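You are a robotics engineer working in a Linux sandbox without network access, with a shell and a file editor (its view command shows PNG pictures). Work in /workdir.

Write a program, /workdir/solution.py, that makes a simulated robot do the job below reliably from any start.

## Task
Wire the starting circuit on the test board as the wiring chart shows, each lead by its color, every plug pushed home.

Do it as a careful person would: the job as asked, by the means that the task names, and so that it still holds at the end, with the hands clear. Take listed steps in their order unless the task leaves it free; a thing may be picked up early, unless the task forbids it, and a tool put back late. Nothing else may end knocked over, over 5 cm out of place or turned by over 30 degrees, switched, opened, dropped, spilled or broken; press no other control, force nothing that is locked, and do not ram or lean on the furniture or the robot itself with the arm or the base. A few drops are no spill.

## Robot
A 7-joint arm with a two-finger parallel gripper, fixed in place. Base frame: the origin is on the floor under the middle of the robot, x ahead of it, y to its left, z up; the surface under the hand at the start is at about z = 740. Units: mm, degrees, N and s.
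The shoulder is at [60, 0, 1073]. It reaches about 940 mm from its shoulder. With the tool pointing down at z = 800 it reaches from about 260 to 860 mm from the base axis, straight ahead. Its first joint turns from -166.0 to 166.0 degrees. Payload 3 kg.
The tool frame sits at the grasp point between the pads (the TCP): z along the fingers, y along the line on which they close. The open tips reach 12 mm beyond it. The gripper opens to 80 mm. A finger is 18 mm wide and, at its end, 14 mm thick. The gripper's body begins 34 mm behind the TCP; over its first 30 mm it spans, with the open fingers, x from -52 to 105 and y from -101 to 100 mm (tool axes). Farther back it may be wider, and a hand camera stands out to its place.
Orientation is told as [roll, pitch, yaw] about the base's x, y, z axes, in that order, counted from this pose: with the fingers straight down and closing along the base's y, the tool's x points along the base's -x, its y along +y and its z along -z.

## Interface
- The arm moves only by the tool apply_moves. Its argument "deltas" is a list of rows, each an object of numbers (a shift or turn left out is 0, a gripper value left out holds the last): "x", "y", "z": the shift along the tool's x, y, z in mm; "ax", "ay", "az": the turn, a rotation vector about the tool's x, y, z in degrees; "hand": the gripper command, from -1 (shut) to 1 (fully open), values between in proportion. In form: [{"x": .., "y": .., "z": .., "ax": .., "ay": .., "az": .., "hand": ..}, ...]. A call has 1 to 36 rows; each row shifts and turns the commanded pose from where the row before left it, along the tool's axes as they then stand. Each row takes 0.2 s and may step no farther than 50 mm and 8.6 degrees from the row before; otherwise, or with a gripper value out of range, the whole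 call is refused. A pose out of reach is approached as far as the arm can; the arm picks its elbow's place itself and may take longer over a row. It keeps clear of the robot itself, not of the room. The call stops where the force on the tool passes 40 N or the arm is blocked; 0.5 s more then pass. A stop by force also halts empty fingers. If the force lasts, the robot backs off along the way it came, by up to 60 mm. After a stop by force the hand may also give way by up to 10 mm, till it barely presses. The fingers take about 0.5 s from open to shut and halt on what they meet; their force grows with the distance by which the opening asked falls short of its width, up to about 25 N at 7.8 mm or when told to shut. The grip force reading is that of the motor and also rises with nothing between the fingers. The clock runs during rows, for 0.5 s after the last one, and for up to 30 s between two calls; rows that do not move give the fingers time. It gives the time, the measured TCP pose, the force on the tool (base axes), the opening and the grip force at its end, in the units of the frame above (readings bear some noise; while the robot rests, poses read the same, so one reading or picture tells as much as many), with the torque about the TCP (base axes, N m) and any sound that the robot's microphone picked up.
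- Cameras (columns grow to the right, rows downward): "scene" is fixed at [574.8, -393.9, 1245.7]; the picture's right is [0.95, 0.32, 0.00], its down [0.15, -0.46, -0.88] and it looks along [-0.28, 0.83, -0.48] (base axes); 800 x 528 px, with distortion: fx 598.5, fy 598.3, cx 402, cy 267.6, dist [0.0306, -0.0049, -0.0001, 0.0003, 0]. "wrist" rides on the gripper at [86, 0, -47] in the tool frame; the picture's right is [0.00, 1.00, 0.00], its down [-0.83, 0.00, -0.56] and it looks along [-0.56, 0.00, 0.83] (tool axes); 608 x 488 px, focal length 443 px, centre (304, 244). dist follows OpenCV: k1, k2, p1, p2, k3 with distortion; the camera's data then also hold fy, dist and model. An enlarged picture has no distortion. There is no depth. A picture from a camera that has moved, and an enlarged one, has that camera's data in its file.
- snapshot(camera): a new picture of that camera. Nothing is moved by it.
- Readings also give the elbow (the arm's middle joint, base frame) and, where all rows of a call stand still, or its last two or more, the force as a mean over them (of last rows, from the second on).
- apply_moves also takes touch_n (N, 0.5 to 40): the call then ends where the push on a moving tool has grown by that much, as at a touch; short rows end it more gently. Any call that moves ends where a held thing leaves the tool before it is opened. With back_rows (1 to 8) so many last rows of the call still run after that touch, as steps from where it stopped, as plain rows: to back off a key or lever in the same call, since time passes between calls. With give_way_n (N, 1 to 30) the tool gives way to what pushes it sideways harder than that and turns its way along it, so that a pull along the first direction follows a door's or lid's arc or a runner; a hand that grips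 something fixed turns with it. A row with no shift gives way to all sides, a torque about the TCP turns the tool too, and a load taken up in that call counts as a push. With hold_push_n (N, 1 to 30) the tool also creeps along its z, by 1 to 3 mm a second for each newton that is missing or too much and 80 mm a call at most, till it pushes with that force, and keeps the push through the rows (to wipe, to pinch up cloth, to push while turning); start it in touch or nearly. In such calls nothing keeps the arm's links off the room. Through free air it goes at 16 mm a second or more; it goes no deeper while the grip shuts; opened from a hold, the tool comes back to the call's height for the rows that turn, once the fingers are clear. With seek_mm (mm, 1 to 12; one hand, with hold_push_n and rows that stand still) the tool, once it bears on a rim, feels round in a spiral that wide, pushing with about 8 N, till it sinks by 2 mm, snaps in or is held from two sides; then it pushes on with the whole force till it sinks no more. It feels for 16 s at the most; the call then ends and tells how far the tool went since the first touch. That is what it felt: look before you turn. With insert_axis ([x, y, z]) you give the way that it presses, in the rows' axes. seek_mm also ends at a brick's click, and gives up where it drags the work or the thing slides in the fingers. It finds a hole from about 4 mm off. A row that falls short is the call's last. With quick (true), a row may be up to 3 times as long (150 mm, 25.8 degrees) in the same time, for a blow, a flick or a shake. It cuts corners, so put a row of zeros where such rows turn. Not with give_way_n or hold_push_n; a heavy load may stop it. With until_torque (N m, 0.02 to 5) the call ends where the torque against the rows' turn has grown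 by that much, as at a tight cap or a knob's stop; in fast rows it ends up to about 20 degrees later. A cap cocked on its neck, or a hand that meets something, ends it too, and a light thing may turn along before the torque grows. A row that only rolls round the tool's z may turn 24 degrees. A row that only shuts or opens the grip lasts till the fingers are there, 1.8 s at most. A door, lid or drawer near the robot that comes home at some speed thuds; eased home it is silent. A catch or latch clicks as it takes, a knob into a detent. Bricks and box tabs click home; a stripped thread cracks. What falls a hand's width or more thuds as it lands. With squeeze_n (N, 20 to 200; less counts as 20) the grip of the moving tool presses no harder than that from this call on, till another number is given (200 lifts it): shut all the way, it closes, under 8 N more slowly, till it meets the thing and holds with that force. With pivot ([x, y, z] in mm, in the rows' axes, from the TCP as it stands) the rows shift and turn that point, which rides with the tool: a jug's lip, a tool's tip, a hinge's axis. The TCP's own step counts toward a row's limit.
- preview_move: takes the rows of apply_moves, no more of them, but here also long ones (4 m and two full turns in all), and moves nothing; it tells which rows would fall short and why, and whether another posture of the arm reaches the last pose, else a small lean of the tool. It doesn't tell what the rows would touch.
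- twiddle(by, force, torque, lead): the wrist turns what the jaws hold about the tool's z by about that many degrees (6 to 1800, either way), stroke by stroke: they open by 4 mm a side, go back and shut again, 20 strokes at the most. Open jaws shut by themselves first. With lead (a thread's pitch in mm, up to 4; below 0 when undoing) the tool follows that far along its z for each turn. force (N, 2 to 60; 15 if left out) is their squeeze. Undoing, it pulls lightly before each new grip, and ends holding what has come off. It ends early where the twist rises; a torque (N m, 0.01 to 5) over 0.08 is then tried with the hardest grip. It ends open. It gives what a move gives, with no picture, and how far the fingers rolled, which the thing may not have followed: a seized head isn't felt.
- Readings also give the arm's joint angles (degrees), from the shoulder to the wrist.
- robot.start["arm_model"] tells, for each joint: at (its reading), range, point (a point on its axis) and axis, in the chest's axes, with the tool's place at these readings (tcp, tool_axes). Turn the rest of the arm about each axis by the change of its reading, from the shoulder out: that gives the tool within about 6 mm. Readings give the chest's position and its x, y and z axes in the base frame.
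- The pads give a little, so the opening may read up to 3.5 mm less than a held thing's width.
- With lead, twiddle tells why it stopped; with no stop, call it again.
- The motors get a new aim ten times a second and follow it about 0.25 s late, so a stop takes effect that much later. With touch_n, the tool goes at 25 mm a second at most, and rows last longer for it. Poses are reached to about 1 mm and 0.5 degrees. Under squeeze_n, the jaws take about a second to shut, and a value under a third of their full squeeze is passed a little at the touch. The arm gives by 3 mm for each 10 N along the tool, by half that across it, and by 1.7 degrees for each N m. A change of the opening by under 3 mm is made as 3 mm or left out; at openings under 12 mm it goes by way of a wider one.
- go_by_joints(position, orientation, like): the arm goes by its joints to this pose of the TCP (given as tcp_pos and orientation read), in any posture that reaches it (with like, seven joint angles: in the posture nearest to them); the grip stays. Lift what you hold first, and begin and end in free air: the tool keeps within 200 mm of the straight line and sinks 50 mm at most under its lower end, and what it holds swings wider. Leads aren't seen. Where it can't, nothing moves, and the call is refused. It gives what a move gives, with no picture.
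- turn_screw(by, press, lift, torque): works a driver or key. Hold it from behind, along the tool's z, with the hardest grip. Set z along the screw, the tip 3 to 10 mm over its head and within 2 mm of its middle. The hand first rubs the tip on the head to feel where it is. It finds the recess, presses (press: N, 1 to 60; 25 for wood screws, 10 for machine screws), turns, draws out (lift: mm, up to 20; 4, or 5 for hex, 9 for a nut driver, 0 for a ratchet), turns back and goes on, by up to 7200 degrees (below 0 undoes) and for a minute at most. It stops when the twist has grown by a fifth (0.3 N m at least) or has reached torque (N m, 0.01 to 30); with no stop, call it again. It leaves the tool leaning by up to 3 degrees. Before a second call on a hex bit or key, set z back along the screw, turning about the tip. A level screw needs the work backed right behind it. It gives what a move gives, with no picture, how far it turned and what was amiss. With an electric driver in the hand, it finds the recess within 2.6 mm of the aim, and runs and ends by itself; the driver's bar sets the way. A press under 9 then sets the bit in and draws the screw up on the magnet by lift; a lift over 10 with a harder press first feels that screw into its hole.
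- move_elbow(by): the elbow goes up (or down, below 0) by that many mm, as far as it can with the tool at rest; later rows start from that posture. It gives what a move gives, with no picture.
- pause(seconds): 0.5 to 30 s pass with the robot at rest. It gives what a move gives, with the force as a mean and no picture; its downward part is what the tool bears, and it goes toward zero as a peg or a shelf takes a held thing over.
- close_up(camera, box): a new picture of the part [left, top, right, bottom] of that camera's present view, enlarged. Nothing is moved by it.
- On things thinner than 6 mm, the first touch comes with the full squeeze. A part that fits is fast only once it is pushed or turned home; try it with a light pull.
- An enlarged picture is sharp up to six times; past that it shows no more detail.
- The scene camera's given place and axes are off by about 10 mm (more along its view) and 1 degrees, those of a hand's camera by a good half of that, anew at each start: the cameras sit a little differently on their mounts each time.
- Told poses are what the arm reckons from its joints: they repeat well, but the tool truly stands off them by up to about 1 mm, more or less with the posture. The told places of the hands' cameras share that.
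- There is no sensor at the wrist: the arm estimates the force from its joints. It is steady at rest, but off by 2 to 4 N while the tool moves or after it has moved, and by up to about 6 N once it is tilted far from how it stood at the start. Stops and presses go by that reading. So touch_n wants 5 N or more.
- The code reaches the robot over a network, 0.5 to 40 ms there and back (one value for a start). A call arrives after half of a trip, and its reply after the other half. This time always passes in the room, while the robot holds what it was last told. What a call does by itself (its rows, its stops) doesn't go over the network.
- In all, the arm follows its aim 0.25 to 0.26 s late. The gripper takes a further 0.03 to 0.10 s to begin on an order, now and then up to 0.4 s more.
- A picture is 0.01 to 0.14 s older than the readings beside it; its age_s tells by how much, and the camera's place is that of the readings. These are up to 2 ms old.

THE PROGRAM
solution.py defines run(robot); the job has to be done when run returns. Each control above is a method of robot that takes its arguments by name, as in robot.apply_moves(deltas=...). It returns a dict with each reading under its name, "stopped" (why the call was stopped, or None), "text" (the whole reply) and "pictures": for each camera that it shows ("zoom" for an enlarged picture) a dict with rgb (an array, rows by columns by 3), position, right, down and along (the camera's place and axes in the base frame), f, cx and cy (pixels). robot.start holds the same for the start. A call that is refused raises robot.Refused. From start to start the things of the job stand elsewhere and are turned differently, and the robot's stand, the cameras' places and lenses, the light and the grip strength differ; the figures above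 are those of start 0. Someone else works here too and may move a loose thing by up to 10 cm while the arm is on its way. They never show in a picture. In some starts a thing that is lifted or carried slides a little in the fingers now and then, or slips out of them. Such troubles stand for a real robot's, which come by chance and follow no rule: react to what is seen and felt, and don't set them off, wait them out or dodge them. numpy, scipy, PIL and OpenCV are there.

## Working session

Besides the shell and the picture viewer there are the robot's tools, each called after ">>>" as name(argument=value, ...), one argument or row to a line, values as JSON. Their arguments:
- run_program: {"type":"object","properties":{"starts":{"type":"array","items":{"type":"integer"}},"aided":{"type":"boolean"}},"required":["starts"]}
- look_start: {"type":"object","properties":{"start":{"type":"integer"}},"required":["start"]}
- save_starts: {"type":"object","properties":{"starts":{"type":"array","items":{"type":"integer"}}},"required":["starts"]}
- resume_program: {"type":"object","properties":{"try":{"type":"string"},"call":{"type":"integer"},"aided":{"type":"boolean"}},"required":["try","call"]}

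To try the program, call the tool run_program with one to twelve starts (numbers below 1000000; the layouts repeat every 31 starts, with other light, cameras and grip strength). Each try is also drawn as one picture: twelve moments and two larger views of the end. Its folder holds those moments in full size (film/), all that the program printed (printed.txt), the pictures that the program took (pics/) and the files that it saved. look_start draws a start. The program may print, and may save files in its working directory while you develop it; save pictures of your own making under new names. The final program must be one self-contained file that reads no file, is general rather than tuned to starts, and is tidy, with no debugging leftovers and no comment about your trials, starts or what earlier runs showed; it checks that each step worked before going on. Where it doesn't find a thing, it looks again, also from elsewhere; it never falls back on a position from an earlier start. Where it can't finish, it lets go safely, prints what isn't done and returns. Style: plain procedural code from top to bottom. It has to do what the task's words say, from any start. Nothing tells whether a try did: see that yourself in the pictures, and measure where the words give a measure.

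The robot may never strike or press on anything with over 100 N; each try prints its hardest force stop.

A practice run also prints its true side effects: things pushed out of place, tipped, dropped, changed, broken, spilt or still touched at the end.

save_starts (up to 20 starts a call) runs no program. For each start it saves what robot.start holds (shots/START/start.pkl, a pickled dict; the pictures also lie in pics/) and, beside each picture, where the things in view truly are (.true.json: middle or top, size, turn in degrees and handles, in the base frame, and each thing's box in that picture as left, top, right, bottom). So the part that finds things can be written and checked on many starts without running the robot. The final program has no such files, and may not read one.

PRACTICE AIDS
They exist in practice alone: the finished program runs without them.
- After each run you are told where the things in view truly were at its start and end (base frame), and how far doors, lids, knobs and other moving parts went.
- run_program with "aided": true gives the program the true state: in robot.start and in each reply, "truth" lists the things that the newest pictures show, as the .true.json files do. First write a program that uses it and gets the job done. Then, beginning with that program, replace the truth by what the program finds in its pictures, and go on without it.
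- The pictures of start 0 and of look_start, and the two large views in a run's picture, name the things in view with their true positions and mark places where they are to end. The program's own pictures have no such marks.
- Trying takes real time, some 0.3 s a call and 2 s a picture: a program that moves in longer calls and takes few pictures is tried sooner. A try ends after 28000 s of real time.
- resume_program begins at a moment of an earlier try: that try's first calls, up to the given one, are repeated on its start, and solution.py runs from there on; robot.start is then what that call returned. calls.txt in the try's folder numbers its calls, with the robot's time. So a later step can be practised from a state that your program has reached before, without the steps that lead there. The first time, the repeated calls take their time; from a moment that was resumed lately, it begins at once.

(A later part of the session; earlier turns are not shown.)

```bash
cd /workdir && cat src/70_act.py
```

```text
# ---------------------------------------------------------------- taking and laying down

def holding(job):
    return 8.5 < job["reading"]["grip_width"] < 17.5


def settle(job, goal, step=10.0):
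    """Moves to goal and takes out what is left of the arm's error."""
    arrived = move(job, goal, step=step)
    for _ in range(2):
        if arrived and np.linalg.norm(goal[0] - tool_pose(job)[0]) > 0.5:
            arrived = move(job, goal)
    return arrived


def two_views(job, pose, opening):
    """Views from a place beside pose and from pose, where the hand then is; None if it cannot get there."""
    sides = [(pose[0] + side * toward(pose[1] + 90) + 20 * UP, *pose[1:]) for side in (-55, 55)]
    side = max(sides, key=lambda side: min(room_at(job, fixed_solids(job), *side, opening)))
    if not travel(job, side, opening=opening):
        return None
    first = photograph(job)
    return [first, photograph(job)] if move(job, pose) else None


def look_closely(job, colour, plug, pose, opening):
    """Measures a plug from close by; None if it no longer lies there."""
    views = two_views(job, pose, opening)
    if views is None:
        return None
    near = [seen for seen in find_plugs(job, views[1], bench_maps(job, views[1]), colour, plug, 30)
            if np.linalg.norm(seen[:3] - plug[:3]) < 14 and abs(wrap(seen[3] - plug[3])) < 20]
    if not near:
        dbg("take: not seen")  # DBG
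        return None
    score, fitted = fit_plug(views, near[0])
    dbg("   close", score, to_board(job["board"], fitted[:3]), wrap(fitted[3] - job["board"][3]), "rise", fitted[4])  # DBG
    if "truth" in job["robot"].start:  # DBG
        T = min((x for x in job["robot"].snapshot(camera="wrist")["truth"] if "plug" in x["name"]), key=lambda x: np.linalg.norm(x["centre"] - fitted[:3]))  # DBG
        dbg("   true ", (T["centre"] - fitted[:3]) @ spin(fitted[3]), T["centre"][2], T.get("tilt"), T.get("foot_top_z"))  # DBG
    fitted[4] *= abs(fitted[4]) > 3
    resting = job["board"][2] + 6 - 0.21 * min(fitted[4], 0)
    fitted[2] = max(resting, fitted[2] - 1)
    return fitted if score > 0.35 else near[0]


def take(job, colour, plug, grip=PLUGGING):
    """Grips a plug; gives the grasp, or None."""
    found = look_closely(job, colour, plug, look_pose(grasp_of(job, plug, grip)), 26)
    if found is not None:
        grasp = grasp_of(job, found, grip)
        if move(job, raised(grasp, 22)) and move(job, raised(grasp, 5), step=6) and settle(job, grasp, 2.0):
            set_grip(job, 0)
            if holding(job):
                job["loose"][colour] = [old for old in job["loose"][colour] if np.linalg.norm(old[:3] - plug[:3]) > 8]
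                return grasp
        dbg("take: missed", job["reading"]["grip_width"])  # DBG
        set_grip(job, 26)
        shift(job, 40 * UP)
    job["missed"].append((plug[:3], grip))
    return None


def take_cable(job, colour):
    """Grips a lead by a clear stretch of its cable; gives the grip, or None."""
    for (rough, grip), _ in zip(cable_grasps(job, colour), range(4)):
        job["missed"].append((rough[:3], grip))
        views = two_views(job, look_pose(grasp_of(job, rough, grip)), 26)
        score, stretch = fit_cable(job, views, colour, rough) if views else (0.0, None)
        dbg("cable", score, stretch, grip)  # DBG
        if score > 0.4:
            grasp = raised(grasp_of(job, stretch, grip), -4)
            if move(job, raised(grasp, 22), opening=14) and move(job, grasp, step=5) and 1.5 < set_grip(job, 0) < 24:
                return squared(grip)
            set_grip(job, 26)
            shift(job, 40 * UP)
    return None


def put_down(job, place):
    """Lowers the held plug to place, or until it bears, and lets go."""
    if move(job, raised(place, 12), step=15):
        move(job, raised(place, 0.5), step=3, touch_n=8)
    set_grip(job, 24)
    shift(job, 50 * UP, step=15)


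def shift_plug(job, colour, plug, grip, spot):
    """Lays a plug at another spot of the bench."""
    job["tried"].append(spot[:3])
    start, place = take(job, colour, plug, grip), grasp_of(job, spot, squared(grip))
    if start is not None:
        line = to_board(job["board"], np.linspace(start[0], place[0], 30))
        height = 130 if inside(PLATE, line, 45).any() else 35
        move(job, raised(start, height), raised(place, height), step=20)
        put_down(job, place)
        job["loose"][colour].append(spot)


def hang(job):
    """Lifts the held plug till its whole lead hangs clear."""
    position, heading, tilt = tool_state(job)
    swing = swing_of(position, heading, tilt)
    top = np.append(position[:2], job["board"][2] + HANG) - 0.8 * tilt * toward(heading)
    top[:2] *= min(1.0, 620 / np.linalg.norm(top[:2]))
    midway = swung(top - (HANG - 250) * UP, swing, 0.2 * tilt)
    return move(job, (position + 50 * UP, heading, tilt), midway, swung(top, swing, 0), step=25)


def lay_lead(job, hover, lane):
    """Lands the hanging plug in a lane and goes on to above hover.  The hand comes down on its camera side
    of the socket if there is room, so that it pushes a cable that arches over the socket to its other side."""
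    ways = ([headed_like(hover, np.append(hover[0][:2], job["board"][2] + 200) + back * toward(hover[1]), -10),
             headed_like(hover, hover[0] + 45 * UP + back * toward(hover[1]), -30)] for back in (60, 40, 20, 0))
    way = next((way for way in ways if min(min(room_at(job, fixed_solids(job), *goal, 12)) for goal in way) > 8), [])
    dbg("way", [to_board(job["board"], goal[0]).round().tolist() for goal in way])  # DBG
    return carry(job, landing_pose(job, hover, lane)) and move(job, *way, raised(hover, 45), step=15)


def arch(job, grasp, socket, hover, veer):
    """Goals from a grasp to above hover.  The plug rises far out, turned by veer about the socket of its lead,
    so that the cable is lifted rather than dragged under the board's fittings; then it passes high over that socket."""
    anchor = from_board(job["board"], SOCKETS[socket])
    root, out = anchor + 40 * UP, toward(bearing(grasp[0] - anchor) + veer)
    radius, swing = TETHER - 35, swing_of(*grasp)
    far = np.append(anchor[:2], job["board"][2]) + np.clip(np.linalg.norm((grasp[0] - anchor)[:2]), 215, 260) * out
    rising = [swung(far + 70 * UP, swing, 40), swung(far + 190 * UP, swing, 28)]
    span = min(np.linalg.norm((hover[0] - anchor)[:2]), 0.9 * radius)
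    top = np.append(hover[0][:2], root[2] + np.sqrt(radius ** 2 - span ** 2))
    return [raised(grasp, 30), *[goal for goal in rising if min(room_at(job, fixed_solids(job), *goal, 12)) > 4],
            swung(root + (radius + 20) * 0.707 * (out + UP), swing, 15), swung(root + radius * UP, swing, 0),
            headed_like(hover, top, 0)]


def carry_over(job, grasp, socket, hover):
    """Carries a lead's second plug to above hover, and tries to one side and the other if the cable catches.

    Gives the way that it took, or None with the plug back above the grasp.
    """
    for veer in (0, -35, 35):
        way = arch(job, grasp, socket, hover, veer)
        if move(job, *way[:-1], step=22, touch_n=14):
            return way if move(job, way[-1], step=22) else None
        dbg("snag", veer)  # DBG
        dbg_scene(job, "snag")  # DBG
        below = [goal for goal in way[1:-1] if goal[0][2] < tool_pose(job)[0][2] - 10]
        if not holding(job) or not move(job, *below[::-1], way[0], step=22):
            break
    return None


# ---------------------------------------------------------------- plugging in

IN_HAND = [244, 278, 404, 438]  # the part of the wrist picture that shows a held plug


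def push(job, home, rim):
    """Pushes the pin down, and once it is in the hole rocks the plug upright wherever it jams.

    Ends with the load taken off: (snapped, depth reached).
    """
    def depth():
        return home[0][2] + PIN - tool_pose(job)[0][2]

    job["heard"], asked, goal = "", depth(), rim + 4
    side, sides, sway = (tool_pose(job)[0] - home[0]) @ toward(home[1]), [0.5, 3.0, -2.0, 5.0, -4.0, 0.5], 0.0
    for count in range(12):
        done = shift(job, (asked - goal) * UP + sway * toward(home[1]), step=2)
        asked, sway = goal if done else depth(), 0.0
        jammed = asked - depth() > 3
        dbg("   step", (tool_pose(job)[0] - home[0]) @ toward(home[1]), depth(), asked)  # DBG
        on_rim = depth() < rim + (2.3 if count else 0.6)
        if "snap" in job["heard"] or not done or depth() > PIN + 4 or on_rim or jammed and not sides:
            break
        if jammed and count:
            sway = sides.pop(0) - side
            side += sway
        goal = rim + 6 if depth() < rim + 2.3 else depth() + 5.5 + 0.2 * count
    reached = depth()
    dbg("probe", (tool_pose(job)[0] - home[0]) @ spin(tool_state(job)[1]), "asked", asked, job["heard"], job["reading"]["force"])  # DBG
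    shift(job, max(0.0, asked - reached) * UP, step=3)
    return "snap" in job["heard"], reached


def push_further(job):
    """Pushes the held plug down until it stops, takes the load off and gives how far it sank."""
    start, asked, sunk = tool_pose(job)[0][2], 0.0, 0.0
    while asked - sunk < 5.5 and sunk < PIN and shift(job, (asked - sunk - 7.5) * UP, step=1.5):
        asked, sunk = sunk + 7.5, start - tool_pose(job)[0][2]
    shift(job, max(0.0, asked - sunk) * UP, step=3)
    dbg("further", sunk, job["heard"])  # DBG
    return sunk


def wiggle(job, socket):
    """Frees a pin that has wedged in its hole: pushes on it while the hand leans to and fro about it."""
    start = tool_pose(job)[0][2]
    if shift(job, -6.5 * UP, step=2):
        position, axes = tool_pose(job)
        pin = axes.T @ (from_board(job["board"], SOCKETS[socket]) - 5 * UP - position)
        if send(job, [{"ay": turn} for turn in (-2, -2, 0, 2, 2, 2, 2, 0, -2, -2)], pivot=pin.tolist()):
            shift(job, max(0.0, 6.5 - start + tool_pose(job)[0][2]) * UP, step=3)
    dbg("regrip", start - tool_pose(job)[0][2])  # DBG


def push_home(job, socket, heading, hold):
    """Feels for the hole, each miss ruling out the places near it, and pushes the plug in until it snaps."""
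    home, misses = seat_pose(job, socket, heading, hold), []
    along, across = np.meshgrid(np.arange(-12, 9.1, 0.25), np.arange(-3.5, 3.6, 0.25))
    holes = home[0] + along[..., None] * toward(heading) + across[..., None] * toward(heading + 90)
    belief = np.exp(-0.5 * ((along + 0.6 + 0.45 * hold[3]) / 1.6) ** 2)
    belief += 0.2 * np.exp(-0.5 * ((along + 0.9 + 0.2 * hold[3]) / 3.6) ** 2)
    belief *= np.exp(-0.5 * (across / 0.6) ** 2)
    for _ in range(8):
        aim = holes.reshape(-1, 3)[cv2.GaussianBlur(belief, (0, 0), 3.5).argmax()]
        if not settle(job, (aim + (PIN + 2.5) * UP, *home[1:])) or not holding(job):
            return False
        snapped, depth = push(job, home, min(misses, default=0.3 + 0.005 * hold[3] ** 2))
        if not snapped and depth > 7:
            wiggle(job, socket)
        if holding(job) and (snapped or depth > 7):
            push_further(job)
        if snapped or depth > 5:
            return "snap" in job["heard"]
        misses.append(depth)
        miss = np.linalg.norm((holes - tool_pose(job)[0])[..., :2], axis=2)
        belief = cv2.GaussianBlur(belief * (0.03 + ramp(miss, 1.0, 2.0)), (0, 0), 1.0)
        shift(job, max(1.0, depth + 2.5) * UP, step=5)
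    return False


def insert(job, socket, heading):
    """From above a socket, sees how the plug sits in the fingers and pushes it home; else it comes back up."""
    hover = seat_pose(job, socket, heading, NOMINAL_HOLD, HOVER)
    high = fit_hold(photograph(job, IN_HAND))
    dbg("high", *high)  # DBG
    if move(job, hover, step=15) and holding(job):
        low = fit_hold(photograph(job, IN_HAND))
        score, hold = high if high[0] > low[0] + 0.03 and low[0] < 0.94 else low
        dbg("hold", score, hold, "low", *low)  # DBG
        dbg_scene(job, "hover " + socket)  # DBG
        if score > 0.7 and hold[0] > 15.5 and push_home(job, socket, heading, hold):
            job["seated"][socket] = heading
            return True
    if holding(job):
        shift(job, (hover[0][2] - tool_pose(job)[0][2]) * UP, step=6)
    else:
        let_go(job)
    return False


def escapes(job, pose):
    """Ways out of a cable that has caught the hand on its way up from pose, the likeliest first.

    A level pull tells of a loop round the camera, which stays behind if the hand rises away from it;
    a downward pull tells of a cable over the back of the hand, which slides off if the hand leans forward.
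    """
    def at(ahead, aside, up, tilt):
        return swung(pose[0] + spin(pose[1]) @ [ahead, aside, up], swing_of(*pose), tilt)

    away = [[at(10, 0, 55, -48), at(-50, aside, 85, -48)] for aside in (0, 40, -40)]
    leaning = [[at(ahead, aside, 60, 45)] for ahead, aside in ((80, 0), (60, 50), (60, -50))]
    first, second = (away, leaning) if (toward(pose[1]) - UP) @ job["reading"]["force"] < 0 else (leaning, away)
    return first[:2] + second + first[2:]


def let_go(job):
    """Opens and draws the hand back, out from under the cable, before it rises; it feels for a cable that catches."""
    def lift_off(goal):
        height = max(goal[0][2], job["board"][2] + CRUISE + 30)
        top = headed_like(goal, np.append(goal[0][:2], height), max(goal[2], -20))
        return move(job, goal, top, step=12, touch_n=9) or not job["reading"]["stopped"]

    set_grip(job, 23)
    pose, back = tool_state(job), -tool_pose(job)[1][:, 2]
    backed = [(pose[0] + length * back, *pose[1:]) for length in (125, 105, 85, 60, 35)]
    chart = [chart_solid(job["chart"])]
    if lift_off(next((goal for goal in backed[:3] if min(room_at(job, chart, *goal, 23)) > 8), backed[3])):
        return
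    for way in escapes(job, pose):
        dbg("hooked", to_board(job["board"], way[-1][0]), way[-1][2]); dbg_scene(job, "hooked")  # DBG
        move(job, backed[-1], step=6, touch_n=20)
        if move(job, *way, step=6, touch_n=14) and lift_off(way[-1]):
            return
    dbg("stuck"); dbg_scene(job, "stuck")  # DBG
    for _ in range(4):
        if shift(job, (job["board"][2] + HANG - tool_pose(job)[0][2]) * UP, step=5, touch_n=30):
            break


def lay_aside(job, colour, grip, near):
    """Lays the lead in the hand out straight on a free part of the bench."""
    job["loose"][colour] = []
    plan = plan_laying(job, colour, grip, near)
    dbg("aside", grip, plan and (to_board(job["board"], plan[1][:3]).round().tolist(), round(wrap(plan[1][3] - job["board"][3]))))  # DBG
    if plan is None:
        shift(job, (job["board"][2] + 15 - tool_pose(job)[0][2]) * UP, step=5, touch_n=8)
        let_go(job)
        return
    landing, spot = plan
    job["tried"].append(spot[:3])
    job["loose"][colour], place = [spot], grasp_of(job, spot, grip)
    if hang(job) and carry(job, landing):
        move(job, raised(place, 80), step=18)
    put_down(job, raised(place, 2))


def clear_lead(job, colour, plugs):
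    """Takes a loose lead in any way there is room for, and lays it where a plug can be taken for plugging in."""
    plate = [board_solid(job["board"], PLATE)]
    for plug in sorted(plugs, key=lambda plug: -distance_to(plate, plug[None, :3])[0]):
        for grip in usable_grips(job, plug, MOVING, -1.0)[:1]:
            if take(job, colour, plug, grip):
                lay_aside(job, colour, squared(grip), plug[:3])
            return True
    grip = take_cable(job, colour)
    if grip:
        lay_aside(job, colour, grip, tool_pose(job)[0])
    return grip is not None


def seat_first(job, colour, plan):
    """Plugs in the held plug of a lead that is free at its other end, and leaves that end in its lane."""
    socket, heading, lane = plan
    dbg("plan", socket, heading - job["board"][3], lane - job["board"][3])  # DBG
    spot = lane_spot(job, socket, lane, LANE)
    job["loose"][colour], job["lane"] = [spot], lane
    hover = seat_pose(job, socket, heading, NOMINAL_HOLD, HOVER)
    if hang(job) and lay_lead(job, hover, lane) and insert(job, socket, heading):
        let_go(job)
    elif holding(job):
        job["balked"].append((socket, heading))
        lay_aside(job, colour, PLUGGING, spot[:3])


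def seat_second(job, colour, plug, anchor):
    """Plugs in the free plug of a lead whose other plug is seated; if that fails, lays it back."""
    socket = next(name for name in job["circuit"][colour] if name != anchor)
    values = heading_values(job, socket, job["seated"])
    grasp = take(job, colour, plug) if values else None
    if grasp is None:
        return
    # The cable falls away from the hand, and is out of the way in front of the board.
    onward = bearing(np.subtract(SOCKETS[socket], SOCKETS[anchor]))
    behind = 4 * toward(job["board"][3] + 90) + 2 * toward(job["board"][3] + onward)
    heading, job["lane"] = max(values, key=lambda heading: values[heading] + behind @ toward(heading)), None
    dbg("plan", socket, heading - job["board"][3], values[heading])  # DBG
    hover = seat_pose(job, socket, heading, NOMINAL_HOLD, HOVER)
    way = carry_over(job, grasp, anchor, hover)
    if way:
        raise_elbow(job)
        if move(job, raised(hover, 45), step=22) and insert(job, socket, heading):
            let_go(job)
            dbg_scene(job, "done")  # DBG
        elif holding(job):
            job["balked"].append((socket, heading))
            move(job, raised(hover, 45), *way[::-1], step=22)
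    if socket not in job["seated"] and holding(job):
        put_down(job, raised(grasp, 2))
        job["loose"][colour] = [plug]


def unplug(job, socket):
    """Pulls a seated plug out, gripped as for plugging in; True if the hand then holds it."""
    values, before = heading_values(job, socket, job["seated"]), job["seated"][socket]
    heading = max(values, key=lambda heading: values[heading] - 0.05 * abs(wrap(heading - before)), default=before)
    seat = seat_pose(job, socket, heading, NOMINAL_HOLD)
    behind = seat[0] - 60 * attitude(*seat[1:])[:, 2], *seat[1:]
    if travel(job, headed_like(seat, seat[0] + 200 * UP, -10), opening=27):
        raise_elbow(job)
        if move(job, behind, step=15) and move(job, seat, step=8):
            set_grip(job, 0)
            if holding(job) and shift(job, HOVER * UP, step=4) and holding(job):
                del job["seated"][socket]
                job["popped"] = False
                return True
    job["balked"].append((socket, heading))
    let_go(job)
    return False


def start_over(job, colour, socket):
    """Pulls a lead's only seated plug out and lays the lead anew."""
    dbg("unplug", socket)  # DBG
    if unplug(job, socket):
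        job["failed"] += [] if job["lane"] is None else [(socket, job["lane"])]
        plan = plan_lead(job, colour)
        if plan:
            seat_first(job, colour, plan)
        else:
            lay_aside(job, colour, PLUGGING, tool_pose(job)[0])


def empty_sockets(job, colour):
    return [name for name in job["circuit"][colour] if name not in job["seated"]]


def wire(job, colour):
    """Plugs in both ends of a lead, looking afresh before each step; stops early if a plug is heard to pop out."""
    job["tried"], job["missed"], job["lane"], stalled = [], [], None, 0
    for _ in range(12):
        empty = empty_sockets(job, colour)
        if not empty or job["popped"]:
            return
        anchor = next((name for name in job["circuit"][colour] if name not in empty), None)
        goal = from_board(job["board"], SOCKETS[empty[0]])
        seen = survey(job, colour, len(empty))
        seen.sort(key=lambda sight: sight[1] + 0.02 * np.linalg.norm(sight[0][:3] - goal))
        dbg("== wire", colour, empty, [round(way) for _, way in seen], "t", job["reading"]["t"])  # DBG
        ready = [plug for plug, blocked in seen if blocked < 15 and usable_grips(job, plug, [PLUGGING])]
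        stalled = stalled + 1 if anchor else 0
        if anchor and ready and stalled < 6:
            seat_second(job, colour, ready[0], anchor)
        elif anchor:
            plan = plan_shift(job, seen[0][0], anchor) if seen and stalled < 4 else None
            dbg("shift", plan and (to_board(job["board"], seen[0][0][:3]).round().tolist(), round(wrap(seen[0][0][3] - job["board"][3])), plan[0], to_board(job["board"], plan[1][:3]).round().tolist(), round(wrap(plan[1][3] - job["board"][3]))))  # DBG
            if plan:
                shift_plug(job, colour, seen[0][0], *plan)
            else:
                start_over(job, colour, anchor)
                stalled = 0
        elif ready:
            plan = plan_lead(job, colour)
            if plan is None:
                return
            if take(job, colour, ready[0]):
                seat_first(job, colour, plan)
        elif not clear_lead(job, colour, [plug for plug, _ in seen]):
            return
```

```bash
cd /workdir && cat src/80_check.py src/90_run.py src/10_head.py src/15_dbg.py; cat final.py
```

```text
# ---------------------------------------------------------------- checking the board

def socket_views(job):
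    """For each socket that was filled, enlarged slanting views of it from several sides."""
    views = {name: [] for name in job["seated"]}
    for side in (-140, -90, -40, 30, 100):
        swing = wrap(job["board"][3] + side - bearing(job["board"]) - 180, 45)
        goals = (viewpoint(job, from_board(job["board"], [0, 0, 50]), 310, swing, tilt) for tilt in (-15, -8, 0))
        goal = next((goal for goal in goals if min(room_at(job, fixed_solids(job), *goal, 80)) > 8), None)
        if goal is None or not travel(job, goal, opening=80):
            continue
        whole = photograph(job)
        for name in views:
            pixel = project(whole, from_board(job["board"], SOCKETS[name]) + 18 * UP)
            if np.all((pixel > [61, 49]) & (pixel < [547, 439])):
                views[name].append(photograph(job, [*(pixel - [60, 48]), *(pixel + [60, 48])], steady=True))
                dbg("   zoom", name, side, DBG["n"])  # DBG
    return views


def standing_outline(eye, foot, yaw):
    """Points on the outline of an upright plug's body as eye sees it, and their outward directions."""
    axes, half, points, normals = spin(yaw), np.array([4.5, 4.5, BODY / 2 - 1.5]), [], []
    sight = (eye - foot - BODY / 2 * UP) @ axes
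    for edge, one, other in ((0, 1, 2), (1, 2, 0), (2, 0, 1)):
        for side in (-1, 1):
            middle = np.zeros(3)
            middle[[one, other]] = side * np.sign(sight[[one, other]]) * [1, -1] * half[[one, other]]
            normal = np.cross(np.eye(3)[edge], sight)
            normal *= np.sign(normal @ middle) / np.linalg.norm(normal)
            points += [middle + 1.5 * normal + share * half[edge] * np.eye(3)[edge] for share in np.linspace(-1, 1, 10)]
            normals += [normal] * 10
    return foot + BODY / 2 * UP + np.array(points) @ axes.T, np.array(normals) @ axes.T


def fit_standing(job, socket, views):
    """How the plug in a socket stands: (how sharply its outline shows, its height above home, its yaw)."""
    foot = from_board(job["board"], SOCKETS[socket])
    images = [cv2.GaussianBlur(log_colours(view), (0, 0), 1.2) for view in views]

    def scores(poses):
        """A pose is the shift of the body's foot, its yaw, and how far its top leans along x and y."""
        yaws, which = np.unique(poses[:, 3], return_inverse=True)
        total = -0.02 * (poses[:, :2] ** 2).sum(1)
        for view, image in zip(views, images):
            outlines = np.array([standing_outline(view["eye"], foot, yaw) for yaw in yaws])
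            points, normals = outlines[which, 0], outlines[which, 1]
            points += poses[:, None, :3] + (points[..., 2:] - foot[2]) / BODY * (poses[:, None, 4:] @ np.eye(3)[:2])
            steps = np.linalg.norm(edge_steps(view, image, points, normals, 0.35), axis=2)
            total += np.sqrt(np.minimum(steps / 0.6, 1.0)).mean(1) / len(views)
        return total

    leans = [(0, 0)] + [0.9 * toward(turn)[:2] for turn in range(0, 360, 60)]
    levels = [np.array([(0, 0, height, yaw, *lean) for yaw in range(0, 90, 6) for lean in leans])
              for height in np.arange(-1, 12, 0.5)]
    starts = np.array([poses[scores(poses).argmax()] for poses in levels])
    score, pose = climb_best(scores, starts, 4, [0.3, 0.3, 0.3, 3, 0.4, 0.4], 8)
    return score, pose[2], pose[3]


def cable_side(job, socket, views):
    """The bearing from a socket at which the views best show a cable passing under the foot of its plug."""
    along = np.linspace(-20, 20, 21)
    shapes = np.array([np.column_stack([gap - bend * along ** 2, along, 0.3 + slope * along + sag * along ** 2])
                       for gap in (4.5, 6.5) for bend in (0, 0.012, 0.024)
                       for slope in (-0.3, -0.15, 0, 0.15, 0.3) for sag in (0.005, 0.015, 0.03)])
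    lines = from_board(job["board"], SOCKETS[socket]) + [shapes @ spin(side).T for side in range(0, 360, 10)]
    hues = np.array([np.subtract(tone, 0.9 * np.mean(tone)) for name, tone in COLOURS.items() if name != "black"])
    total = 0.0
    for view in views:
        image = cv2.GaussianBlur(log_colours(view), (0, 0), 1.2) @ hues.T / np.linalg.norm(hues, axis=1)
        normals = np.cross(np.gradient(lines, axis=2), lines - view["eye"])
        normals /= np.linalg.norm(normals, axis=3, keepdims=True)
        steps = [edge_steps(view, image, lines + 1.9 * outward, outward, 1.9) for outward in (normals, -normals)]
        total += ramp(np.minimum(*steps), 0.1, 0.6).mean(2)
    dbg("cable side", socket, total.max((1, 2)).argmax() * 10 - job["board"][3], total.max() / len(views))  # DBG
    return 10.0 * total.max((1, 2)).argmax()


def plan_press(job, socket, yaw, side):
    """The goals by which the fingers come to a seated plug from above.  If a side is given and there is room,
    their tips go down astride of the plug and sweep toward that side, which pushes a cable out from under it."""
    solids = fixed_solids(dict(job, seated=[name for name in job["seated"] if name != socket]))
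    mouth, options = from_board(job["board"], SOCKETS[socket]), []
    for heading in yaw + np.arange(0, 360, 6):
        options.append(([(mouth + (BODY + 1) * UP, heading, 0.0)], -0.1 * abs(wrap(4 * (heading - yaw))) / 4))
        askew = 90 if side is None else wrap(2 * (heading - side)) / 2
        if abs(askew) < 50:
            sweep = [(mouth + ahead * toward(side + askew) + height * UP, heading, 0.0)
                     for ahead, height in ((-19, BODY + 1), (-19, 12.5), (3, 12.5), (1, 19))]
            options.append((sweep, 30 - 0.2 * abs(askew)))

    def value(goals, liking):
        fingers, hand, margin = np.min([room_at(job, solids, *goal, 23) for goal in goals], axis=0)
        room = min(2 * fingers, hand, margin - 3, 14)
        return room + 0.05 * min(hand, margin, 40) + (liking if room > 1 else min(liking, 0))

    dbg("from above", socket, [(len(o[0]), round(wrap(o[0][0][1] - job["board"][3])), round(value(*o), 1)) for o in sorted(options, key=lambda o: -value(*o))[:3]])  # DBG
    return max(options, key=lambda option: value(*option))[0]


def press(job, goals):
    """Grips a seated plug and pushes it home; gives how far it sank, or None if there is no plug."""
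    sunk = PIN
    if travel(job, raised(goals[0], 120), opening=22) and move(job, goals[0], step=8):
        for leg in np.diff([goal[0] for goal in goals], axis=0):
            shift(job, leg, step=1.5, touch_n=25)
        if settle(job, goals[-1], 3.0):
            set_grip(job, 0)
            sunk = push_further(job) if holding(job) else None
        dbg("pressed", sunk, job["reading"]["grip_width"])  # DBG
    let_go(job)
    return sunk


def check_board(job):
    """Looks at every plug that was put in, presses those that stand high and strikes off those that are out.

    Gives the sockets whose plugs it could not confirm to be home.
    """
    pressed, doubtful = {}, []
    for veer in (0, 0, 30, -30, 15, -15, None):
        job["popped"], views = False, socket_views(job)
        seen = {name: fit_standing(job, name, views[name]) if views[name] else (0.0, 0.0, 0.0) for name in views}
        clear = {name: height for name, (score, height, _) in seen.items() if score > 0.65}
        level = np.clip(np.percentile(list(clear.values()) or [0], 35), -0.2, 0.6)
        dbg_truth(job, True); dbg("check", level, {name: "%.2f %.1f" % (score, height - level) for name, (score, height, _) in seen.items()})  # DBG
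        firm = [name for name, sunk in pressed.items() if sunk < 1.5]
        doubtful = [name for name in seen
                    if (clear[name] - level > (1.4 if name in firm else 1.0) if name in clear else name not in firm)]
        if not doubtful or veer is None:
            break
        for name in doubtful:
            yaw = seen[name][2] if name in clear else job["seated"][name]
            side = cable_side(job, name, views[name]) + veer if name in pressed and name in clear else None
            pressed[name] = press(job, plan_press(job, name, yaw, side))
            if pressed[name] is None:
                del job["seated"][name], pressed[name]
    return doubtful

# ---------------------------------------------------------------- the job

def new_job(robot):
    """What is known of the robot and the room; the board, the chart and the circuit are added once found."""
    start = robot.start
    job = {
        "robot": robot, "reading": start,
        "heard": "", "popped": False,  # sounds since the last push began; whether a plug was heard to come out
        "mount": np.zeros(6),  # correction to the wrist camera's place
        "map": {name: np.zeros(MAP.shape[:2], bool) for name in ("wood", *COLOURS)},
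        "top": np.zeros(MAP.shape[:2], bool),  # cells of the map where the bench top has been seen
        "loose": {colour: [] for colour in COLOURS},  # plugs on the bench
        "seated": {},  # filled sockets, each with the hand's heading there
        "balked": [], "failed": [],  # headings and lanes that did not work, each with its socket
        "missed": [], "tried": [], "lane": None,  # for the lead at hand: missed grips, spots used, and its lane
    }
    job["shoulder"] = np.add(start["chest position"], start["arm_model"]["point"][0])
    job["limits"] = np.array(start["arm_model"]["range"])
    position, axes = tool_pose(job)
    wrist = start["pictures"]["wrist"]
    job["eye"], job["gaze"] = axes.T @ (wrist["position"] - position), axes.T @ wrist["along"]
    return job


def wire_all(job):
    """Wires lead after lead and checks the board; gives the sockets whose plugs may not be home."""
    for station in from_board(job["board"], STATIONS[:3]):
        view = look_down(job, station, 450)
        if view is not None:
            map_bench(job, view, bench_maps(job, view))
    failures, doubtful = dict.fromkeys(COLOURS, 0), None
    for _ in range(20):
        todo = [colour for colour in job["circuit"] if empty_sockets(job, colour) and failures[colour] < 3]
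        if todo and not job["popped"]:
            colour, doubtful = min(todo, key=failures.get), None
            wire(job, colour)
            failures[colour] += bool(empty_sockets(job, colour)) and not job["popped"]
        elif doubtful is None or job["popped"]:
            doubtful = check_board(job)
        else:
            break
    return list(job["seated"]) if doubtful is None else doubtful


def run(robot):
    job = new_job(robot)
    if not (locate_board(job) and locate_chart(job)):
        print("Nothing is wired: the board or the chart was not found.")
        return
    doubtful = wire_all(job)
    state = tool_state(job)
    rise(job, headed_like(state, np.append(state[0][:2], job["board"][2] + 340), 0.0))
    dbg_scene(job, "end")  # DBG
    empty = [name for name in SOCKETS if name not in job["seated"]]
    if empty or doubtful:
        print("Not done. Empty sockets:", ", ".join(empty) or "none")
        print("Plugs that may not be home:", ", ".join(doubtful) or "none")
    else:
        print("All five leads are wired and every plug is home.")
"""Wires the starting circuit on the test board.

The wrist camera measures the board and reads the wiring chart.  Each plug is taken
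from the bench with the hand leaning over its cable, turned upright, and pushed into
its socket until it snaps.  At the end every plug is looked at, and pressed or put in
again if it is not home.  Units: mm, degrees, N.

Board frame: origin on the bench under the middle of the board, u along the
board (left to right on the chart), v toward the chart, z up.
The hand's attitude is a heading (where its camera side points) and a tilt
about the closing line (above 0: camera side raised).  A goal or pose of the hand
is (position, heading, tilt).
"""
from contextlib import suppress

import cv2
import numpy as np
from scipy.optimize import least_squares, linear_sum_assignment
from scipy.spatial.transform import Rotation

# The board: socket mouths, in the order of wiring, and solid parts as (u0, u1, v0, v1, top).
SOCKETS = {
    "BRAKE IN": (91, -45, 43.5), "KEY S": (-91, -45, 43.5),
    "BLADE OUT": (21, -45, 43.5), "SOLENOID COIL": (54, 45, 49.5),
    "BLADE IN": (-21, -45, 43.5), "BRAKE OUT": (133, -45, 43.5),
    "KEY B": (-133, -45, 43.5), "BATTERY +": (-116, 45, 65.5),
    "SOLENOID GND": (96, 45, 49.5), "BATTERY -": (-74, 45, 65.5),
}
PLATE = (-170, 170, -90, 90, 12)
DARK_BLOCKS = [(-142, -47, 23, 70, 64), (36, 115, 25, 68, 48), (-37, 37, -64, -21, 42)]
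GREY_BLOCKS = [(-149, -75, -64, -21, 42), (75, 149, -64, -21, 42)]
FITTINGS = [(115, 149, 28, 63, 47), (149, 162, 33, 58, 35), (-122, -102, -93, -64, 38),
            (-13, 13, -86, -64, 40), (103, 121, -85, -64, 36)]
BENCH_Z = 740.0

# The chart's face: its width, and (v, z) of its foot and top in its own frame.
CHART_WIDTH = 420.0
CHART_FACE = ((-96, 0), (55, 263))
# The leads' colours as the chart prints them: the logs of red, green and blue over those of its grey boxes.
COLOURS = {"white": (0.25, 0.25, 0.25), "black": (-1.0, -1.0, -1.0), "red": (0.25, -0.95, -1.0),
           "green": (-0.8, 0.0, -0.85), "yellow": (0.35, 0.2, -0.9)}

BODY, PIN = 26.0, 14.0  # lengths of a plug's body and pin

LANE = 255.0  # how far from the first socket a lead's free plug is laid
HANG = 440.0  # height of the TCP over the bench at which a lead hangs clear
TETHER = 275.0  # how far a plug may go from the other one once that is seated

LEAN = 49.0  # tilt at which a plug is taken for plugging in
PLUGGING = (0, LEAN)  # a grip is the hand's turn from the pin's heading, and its tilt
MOVING = [(turn + skew, tilt)  # grips for laying a lead elsewhere
          for skew, tilt in ((0, 0), (0, 22), (-18, 0), (18, 0), (0, -20), (0, 36), (-18, 22), (18, 22))
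          for turn in (0, 180)]
GRIP_BACK, GRIP_RISE = 6.0, 9.5  # for plugging in, the TCP lies so far behind the body's middle and above it
HOVER = 40.0  # height of a plug's body over its socket before it is put in
CRUISE = 245.0  # height of the TCP over the bench at which the empty hand travels

UP = np.array([0.0, 0.0, 1.0])
TOOL_DOWN = np.diag([-1.0, 1.0, -1.0])

import gzip, pickle, time  # DBG
DBG = {"n": 0, "log": open("log.txt", "w")}  # DBG
def dbg(*a):  # DBG
    print(*[np.round(x, 2).tolist() if isinstance(x, (np.ndarray, float, np.floating)) else x for x in a], file=DBG["log"], flush=True)  # DBG
def dbg_move(job, rows, options):  # DBG
    r = job["reading"]; p, h, t = tool_state(job)  # DBG
    dbg("   mv t=%.1f n=%d" % (r["t"], len(rows)), np.round(to_board(job["board"], p) if "board" in job else p, 1), "sw %.0f tilt %.0f" % (swing_of(p, h, t), t), "F", r["force"], "w", r["grip_width"], np.round(r["joint angles"]).astype(int).tolist(), r.get("heard", ""), (r["stopped"] or "")[:90])  # DBG
    if job["seated"] and len(rows) > 2: dbg_truth(job)  # DBG
def dbg_truth(job, show=False):  # DBG
    if "truth" not in job["robot"].start: return  # DBG
    T = job["robot"].snapshot(camera="scene")["truth"]  # DBG
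    old = DBG.setdefault("z", {})  # DBG
    for x in T:  # DBG
        if "chart" in x["name"]:  # DBG
            if np.linalg.norm(np.subtract(DBG.setdefault("chart", x["centre"]), x["centre"])) > 2: dbg("CHART MOVED", DBG["chart"], x["centre"]); DBG["chart"] = x["centre"]  # DBG
    for name in job["seated"]:  # DBG
        colour = next(c for c in COLOURS if name in job["circuit"][c]); home = from_board(job["board"], SOCKETS[name]); home[2] = 740 + SOCKETS[name][2] + 7.5  # DBG
        x = min((x for x in T if colour in x["name"] and "plug" in x["name"]), key=lambda x: np.linalg.norm(x["centre"] - home), default=None)  # DBG
        if x is None or np.linalg.norm(x["centre"] - home) > 38:  # DBG
            if show: dbg("TRUE", name, "unseen")  # DBG
            continue  # DBG
        z = (x["centre"][2] + sum(x["foot_top_z"])) / 3 - home[2]  # DBG
        if show: dbg("TRUE", name, z, x["yaw"], x.get("tilt"))  # DBG
        elif abs(z - old.get(name, 0)) > 0.9: dbg("LIFT", name, z); old[name] = z; dbg_scene(job, "lift " + name)  # DBG
def dbg_picture(job, picture):  # DBG
    DBG["n"] += 1  # DBG
    truth = None  # DBG
    gzip.open("v%03d.pkl" % DBG["n"], "wb", 1).write(pickle.dumps(dict(pic={k: v for k, v in picture.items() if k != "rgb"}, reading={k: v for k, v in job["reading"].items() if k != "pictures"}, job={k: v for k, v in job.items() if k in ("board", "mount", "chart", "circuit", "seated", "loose", "grasp", "shoulder", "limits", "map", "top")})))  # DBG
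    cv2.imwrite("v%03d.png" % DBG["n"], picture["rgb"][..., ::-1])  # DBG
    dbg("   pic", DBG["n"])  # DBG
def dbg_scene(job, label):  # DBG
    if "scene" not in DBG:  # DBG
        view = make_view(job["robot"].start["pictures"]["scene"])  # DBG
        px = project(view, from_board(job["board"], [(u, v, z) for u in (-400, 400) for v in (-150, 100) for z in (0, 300)]))  # DBG
        DBG["scene"] = [int(max(0, px[:, 0].min())), int(max(0, px[:, 1].min())), int(min(799, px[:, 0].max())), int(min(527, px[:, 1].max()))]  # DBG
    DBG["s"] = DBG.get("s", 0) + 1  # DBG
    im = job["robot"].close_up(camera="scene", box=DBG["scene"])["pictures"]["zoom"]["rgb"][..., ::-1].copy()  # DBG
    cv2.putText(im, "%d %s" % (DBG["s"], label), (8, 28), 0, 0.9, (255, 255, 0), 2)  # DBG
    cv2.imwrite("s%03d.jpg" % DBG["s"], im)  # DBG
    dbg("   scene", DBG["s"], label)  # DBG
DROP = 0.0  # DBG
def dbg_drop(job, rows, options):  # DBG
    rng = DBG.setdefault("rng", np.random.default_rng(int(abs(job["board"][0] * 1000)) if "board" in job else 0)) if DROP and "circuit" in job else None  # DBG
    if rng is None or len(rows) < 6 or not holding(job) or job["reading"]["grip_force"] < 10 or DBG.get("drops", 0) >= 2: return False  # DBG
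    if sum(np.linalg.norm([r.get(k, 0) for k in "xyz"]) for r in rows) < 60 or rng.random() > DROP: return False  # DBG
    DBG["drops"] = DBG.get("drops", 0) + 1; robot = job["robot"]  # DBG
    robot.apply_moves(deltas=rows[:rng.integers(2, min(len(rows), 36))]); robot.apply_moves(deltas=[{"hand": -0.2}]); robot.apply_moves(deltas=[{}] * 5)  # DBG
    job["reading"] = dict(robot.apply_moves(deltas=[{"hand": -1}]), stopped="INJECTED: the held thing left the tool")  # DBG
    dbg_move(job, rows, options); dbg_scene(job, "dropped")  # DBG
    return True  # DBG
# final.py : solution.py without the debugging lines
import glob,re,ast
s=''.join(open(f).read().strip('\n')+'\n\n\n' for f in sorted(glob.glob('src/*.py')) if 'dbg' not in f)
s='\n'.join(l for l in s.split('\n') if not l.endswith('# DBG')).rstrip('\n')+'\n'
assert 'dbg' not in s.lower()
t=ast.parse(s)
used={n.id for n in ast.walk(t) if isinstance(n,ast.Name) and isinstance(n.ctx,ast.Load)}
top=[n.name for n in t.body if isinstance(n,ast.FunctionDef)]+[x.id for n in t.body if isinstance(n,ast.Assign) for g in n.targets for x in ast.walk(g) if isinstance(x,ast.Name)]+[a.asname or a.name for n in t.body if isinstance(n,(ast.Import,ast.ImportFrom)) for a in n.names]
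print('unused top:',[n for n in top if n not in used and n!='run'])
import builtins
for f in t.body:
    if isinstance(f,ast.FunctionDef):
        st={n.id for n in ast.walk(f) if isinstance(n,ast.Name) and isinstance(n.ctx,ast.Store)}|{a.arg for n in ast.walk(f) if isinstance(n,(ast.FunctionDef,ast.Lambda)) for a in n.args.args+[x for x in (n.args.vararg,n.args.kwarg) if x]}|{n.name for n in ast.walk(f) if isinstance(n,ast.FunctionDef) and n is not f}
        ld={n.id for n in ast.walk(f) if isinstance(n,ast.Name) and isinstance(n.ctx,ast.Load)}
        if st-ld-{'_'}: print('unused in',f.name,st-ld-{'_'})
        if ld-st-set(top)-set(dir(builtins)): print('undefined in',f.name,ld-st-set(top)-set(dir(builtins)))
        if st&set(top): print('shadows in',f.name,st&set(top))
open('solution.py','w').write(s)
print(len(s.split('\n')),'lines;',sum(len(l)>120 for l in s.split('\n')),'over 120')
```

```bash
cd /workdir && ls runs | grep 062; grep -n "probe\|hold\|plan\|== wire" runs/062_start88/log.txt | head -120; cat ins.py
```

```text
062_start82
062_start83
062_start84
062_start85
062_start86
062_start87
062_start88
062_start89
062_start90
062_start91
062_start92
84:== wire white ['BRAKE IN', 'KEY S'] [0, 0] t 93.1
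99:plan BRAKE IN -70.0 5.0
108:hold 0.9900000095367432 [19.82, 0.6, -9.5, 0.0] low 0.9900000095367432 [19.82, 0.6, -9.5, 0.0]
121:probe [0.0, -0.42, 0.96] asked 15.44     snap [-1.1, 1.3, 10.7]
135:== wire white ['KEY S'] [0] t 153.9
150:plan KEY S 135.0 12.28
159:hold 0.949999988079071 [19.94, 0.9, -9.5, 0.0] low 0.949999988079071 [19.94, 0.9, -9.5, 0.0]
174:probe [-0.43, 1.9, 0.14] asked 15.66      snap [-3.5, -4.6, 9.1]
195:== wire green ['BLADE OUT', 'SOLENOID COIL'] [0, 0] t 234.5
208:plan SOLENOID COIL 30.0 -25.0
221:hold 0.9599999785423279 [19.62, 1.3, -9.5, 2.0] low 0.9599999785423279 [19.62, 1.3, -9.5, 2.0]
230:probe [-1.8, 0.46, 12.76] asked 6.32    [-2.6, 2.8, 18.3]
238:probe [0.63, -0.13, 13.76] asked 5.24   [-1.3, -0.9, 17.7]
251:probe [-2.51, 0.8, -0.24] asked 15.34     snap [-3.6, 3.5, 10.8]
266:== wire green ['BLADE OUT'] [0] t 318.3
282:plan BLADE OUT 100.0 12.89
290:hold 0.9900000095367432 [19.54, 1.3, -9.5, 0.0] low 0.8399999737739563 [19.2, 0.6, -9.5, 0.0]
297:probe [-0.34, 0.66, 12.94] asked 6.3    [-4.5, -3.3, 20.1]
305:probe [-2.21, -0.16, 13.84] asked 5.06   [-2.4, -2.3, 18.4]
313:probe [2.26, -0.08, 13.74] asked 4.16   [-3.2, -2.0, 15.8]
321:probe [0.52, -1.43, 13.94] asked 4.16   [-2.6, -0.8, 15.8]
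329:probe [-4.1, 0.11, 13.94] asked 4.06   [-4.3, -3.0, 21.4]
336:probe [1.08, 0.55, 13.44] asked 4.06   [-1.7, -2.5, 12.4]
344:probe [4.79, -0.4, 13.64] asked 4.06   [-2.3, -2.6, 16.4]
352:probe [-6.54, 0.07, 13.44] asked 4.06   [-1.9, -1.7, 10.7]
369:== wire green ['BLADE OUT'] [0] t 428.9
384:plan BLADE OUT 100.0 10.89
392:hold 1.0 [19.62, 1.2, -9.5, 4.0] low 1.0 [19.62, 1.2, -9.5, 4.0]
403:probe [-1.16, 1.57, 0.26] asked 15.04     snap [-7.5, -3.2, 11.6]
419:== wire yellow ['BLADE IN', 'BRAKE OUT'] [0, 0] t 503.2
454:== wire yellow ['BLADE IN', 'BRAKE OUT'] [0, 0] t 552.4
469:plan BRAKE OUT -70.0 10.0
480:hold 0.8199999928474426 [18.6, 1.0, -9.5, 0.0] low 0.8199999928474426 [18.6, 1.0, -9.5, 0.0]
495:probe [0.11, 0.02, 0.78] asked 17.42       snap [-5.8, -1.4, 13.5]
514:== wire yellow ['BLADE IN'] [0] t 633.7
527:plan BLADE IN 85.0 15.35
535:hold 0.9900000095367432 [19.5, 1.3, -9.5, 4.0] low 0.9900000095367432 [19.5, 1.3, -9.5, 4.0]
546:probe [-1.91, 1.5, 0.58] asked 15.32     snap [-7.6, -2.1, 13.0]
561:== wire red ['KEY B', 'BATTERY +'] [0, 0] t 705.3
580:plan KEY B 110.0 -160.0
590:hold 1.0 [19.94, 1.5, -9.5, 2.0] low 1.0 [19.94, 1.5, -9.5, 2.0]
597:probe [-1.48, 0.82, 13.84] asked 4.32   [-2.4, -3.7, 16.8]
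603:probe [-3.06, 0.17, 14.04] asked 4.16   [0.8, -2.6, 15.8]
611:probe [0.68, -0.27, 14.04] asked 3.96   [-0.5, -3.1, 13.3]
619:probe [-4.92, -0.55, 14.14] asked 3.96   [-0.3, -2.9, 14.9]
627:probe [2.67, 0.42, 13.94] asked 3.86   [-0.5, -3.4, 16.4]
635:probe [-1.35, -0.9, 14.04] asked 3.86   [-1.1, -0.6, 12.7]
643:probe [-6.37, 0.21, 14.14] asked 3.86   [-0.4, -3.6, 15.3]
651:probe [5.16, -0.2, 13.84] asked 3.86   [-1.0, -4.7, 13.6]
671:== wire red ['KEY B', 'BATTERY +'] [0, 0] t 825.7
684:plan KEY B 125.0 -160.0
694:hold 0.9900000095367432 [19.74, 1.3, -9.5, 4.0] low 0.9900000095367432 [19.74, 1.3, -9.5, 4.0]
700:probe [-2.06, -0.15, 13.84] asked 4.38   [-0.9, -6.3, 16.3]
706:probe [-4.13, 0.09, 13.74] asked 4.16   [-3.0, -4.3, 14.9]
714:probe [0.57, -0.09, 13.94] asked 4.16   [-1.6, -4.1, 16.2]
720:probe [-6.17, -0.44, 13.84] asked 4.06   [0.4, -3.7, 11.8]
728:probe [-1.4, -0.43, 14.04] asked 4.06   [-3.0, -3.8, 15.3]
736:probe [3.17, -0.45, 13.54] asked 3.96   [-2.1, -6.7, 14.2]
742:probe [-0.78, 1.2, 13.64] asked 3.96   [-0.7, -4.0, 15.0]
748:probe [-7.78, 0.08, 13.84] asked 3.96   [-2.6, -3.8, 16.5]
772:== wire red ['KEY B', 'BATTERY +'] [0, 0] t 940.3
788:plan KEY B 110.0 -160.0
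800:hold 1.0 [20.14, 1.3, -9.5, 0.0] low 1.0 [20.14, 1.3, -9.5, 0.0]
811:probe [-0.51, 1.84, 0.24] asked 15.16     snap [-5.6, -2.6, 14.8]
826:== wire red ['BATTERY +'] [0] t 1014.8
839:plan BATTERY + 115.0 15.42
849:hold 0.949999988079071 [20.38, 0.7, -9.5, 0.0] low 0.949999988079071 [20.38, 0.7, -9.5, 0.0]
856:probe [-0.01, -0.71, 13.8] asked 4.3   [-2.2, -2.4, 13.9]
864:probe [-1.22, -0.61, 13.9] asked 4.2   [-2.2, -4.1, 14.4]
877:probe [0.68, 1.46, 0.9] asked 15.3     snap [-1.5, -2.6, 11.7]
892:== wire black ['SOLENOID GND', 'BATTERY -'] [0, 0] t 1104.4
922:== wire black ['SOLENOID GND', 'BATTERY -'] [0, 0] t 1148.4
938:plan SOLENOID GND 25.0 -25.0
952:hold 0.9700000286102295 [19.54, 0.9, -9.5, -2.0] low 0.9700000286102295 [19.54, 0.9, -9.5, -2.0]
969:probe [-0.46, 0.35, 0.34] asked 16.36       snap [2.2, -0.7, 11.5]
982:== wire black ['BATTERY -'] [0] t 1227.7
998:plan BATTERY - 40.0 15.42
1006:hold 0.9800000190734863 [19.74, 1.2, -9.5, 2.0] low 0.9800000190734863 [19.74, 1.2, -9.5, 2.0]
1027:probe [0.01, 1.05, 3.54] asked 17.26           [-2.2, -0.2, 23.9]
# ins.py RUNS... : one line per insertion that was not clean
import glob,sys,re
for r in sys.argv[1:]:
  for d in sorted(glob.glob(f'runs/{r}_start*'),key=lambda d:int(d.split('start')[1])):
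    cur=None; rows=[]; close=''
    for l in open(d+'/log.txt'):
        w=l.split()
        if l.startswith('   close'): close='z%s r%s'%(re.findall(r'-?\d+\.\d+',l)[3],w[-1])
        if l.startswith('== wire'): nth=1 if "', '" in l else 2
        if l.startswith('plan'): cur=[d.split('start')[1],nth,' '.join(w[1:-2]).replace('SOLENOID ',''),w[-2],close,'',[]]; rows.append(cur)
        if l.startswith('hold'): cur[5]=w[1]+' '+w[2][1:-1]
        if l.startswith('   scene') and 'hover' in l: cur[5]+=' s'+w[1]
        if l.startswith('probe'):
            v=re.findall(r'-?\d+\.\d+',l); cur[6].append('%.1f/%.1f'%(float(v[0]),14-float(v[2]))+('!' if 'snap' in l else ''))
    for c in rows:
        if len(c[6])!=1 or '!' not in c[6][0]: print(*c[:6],' '.join(c[6]))
```

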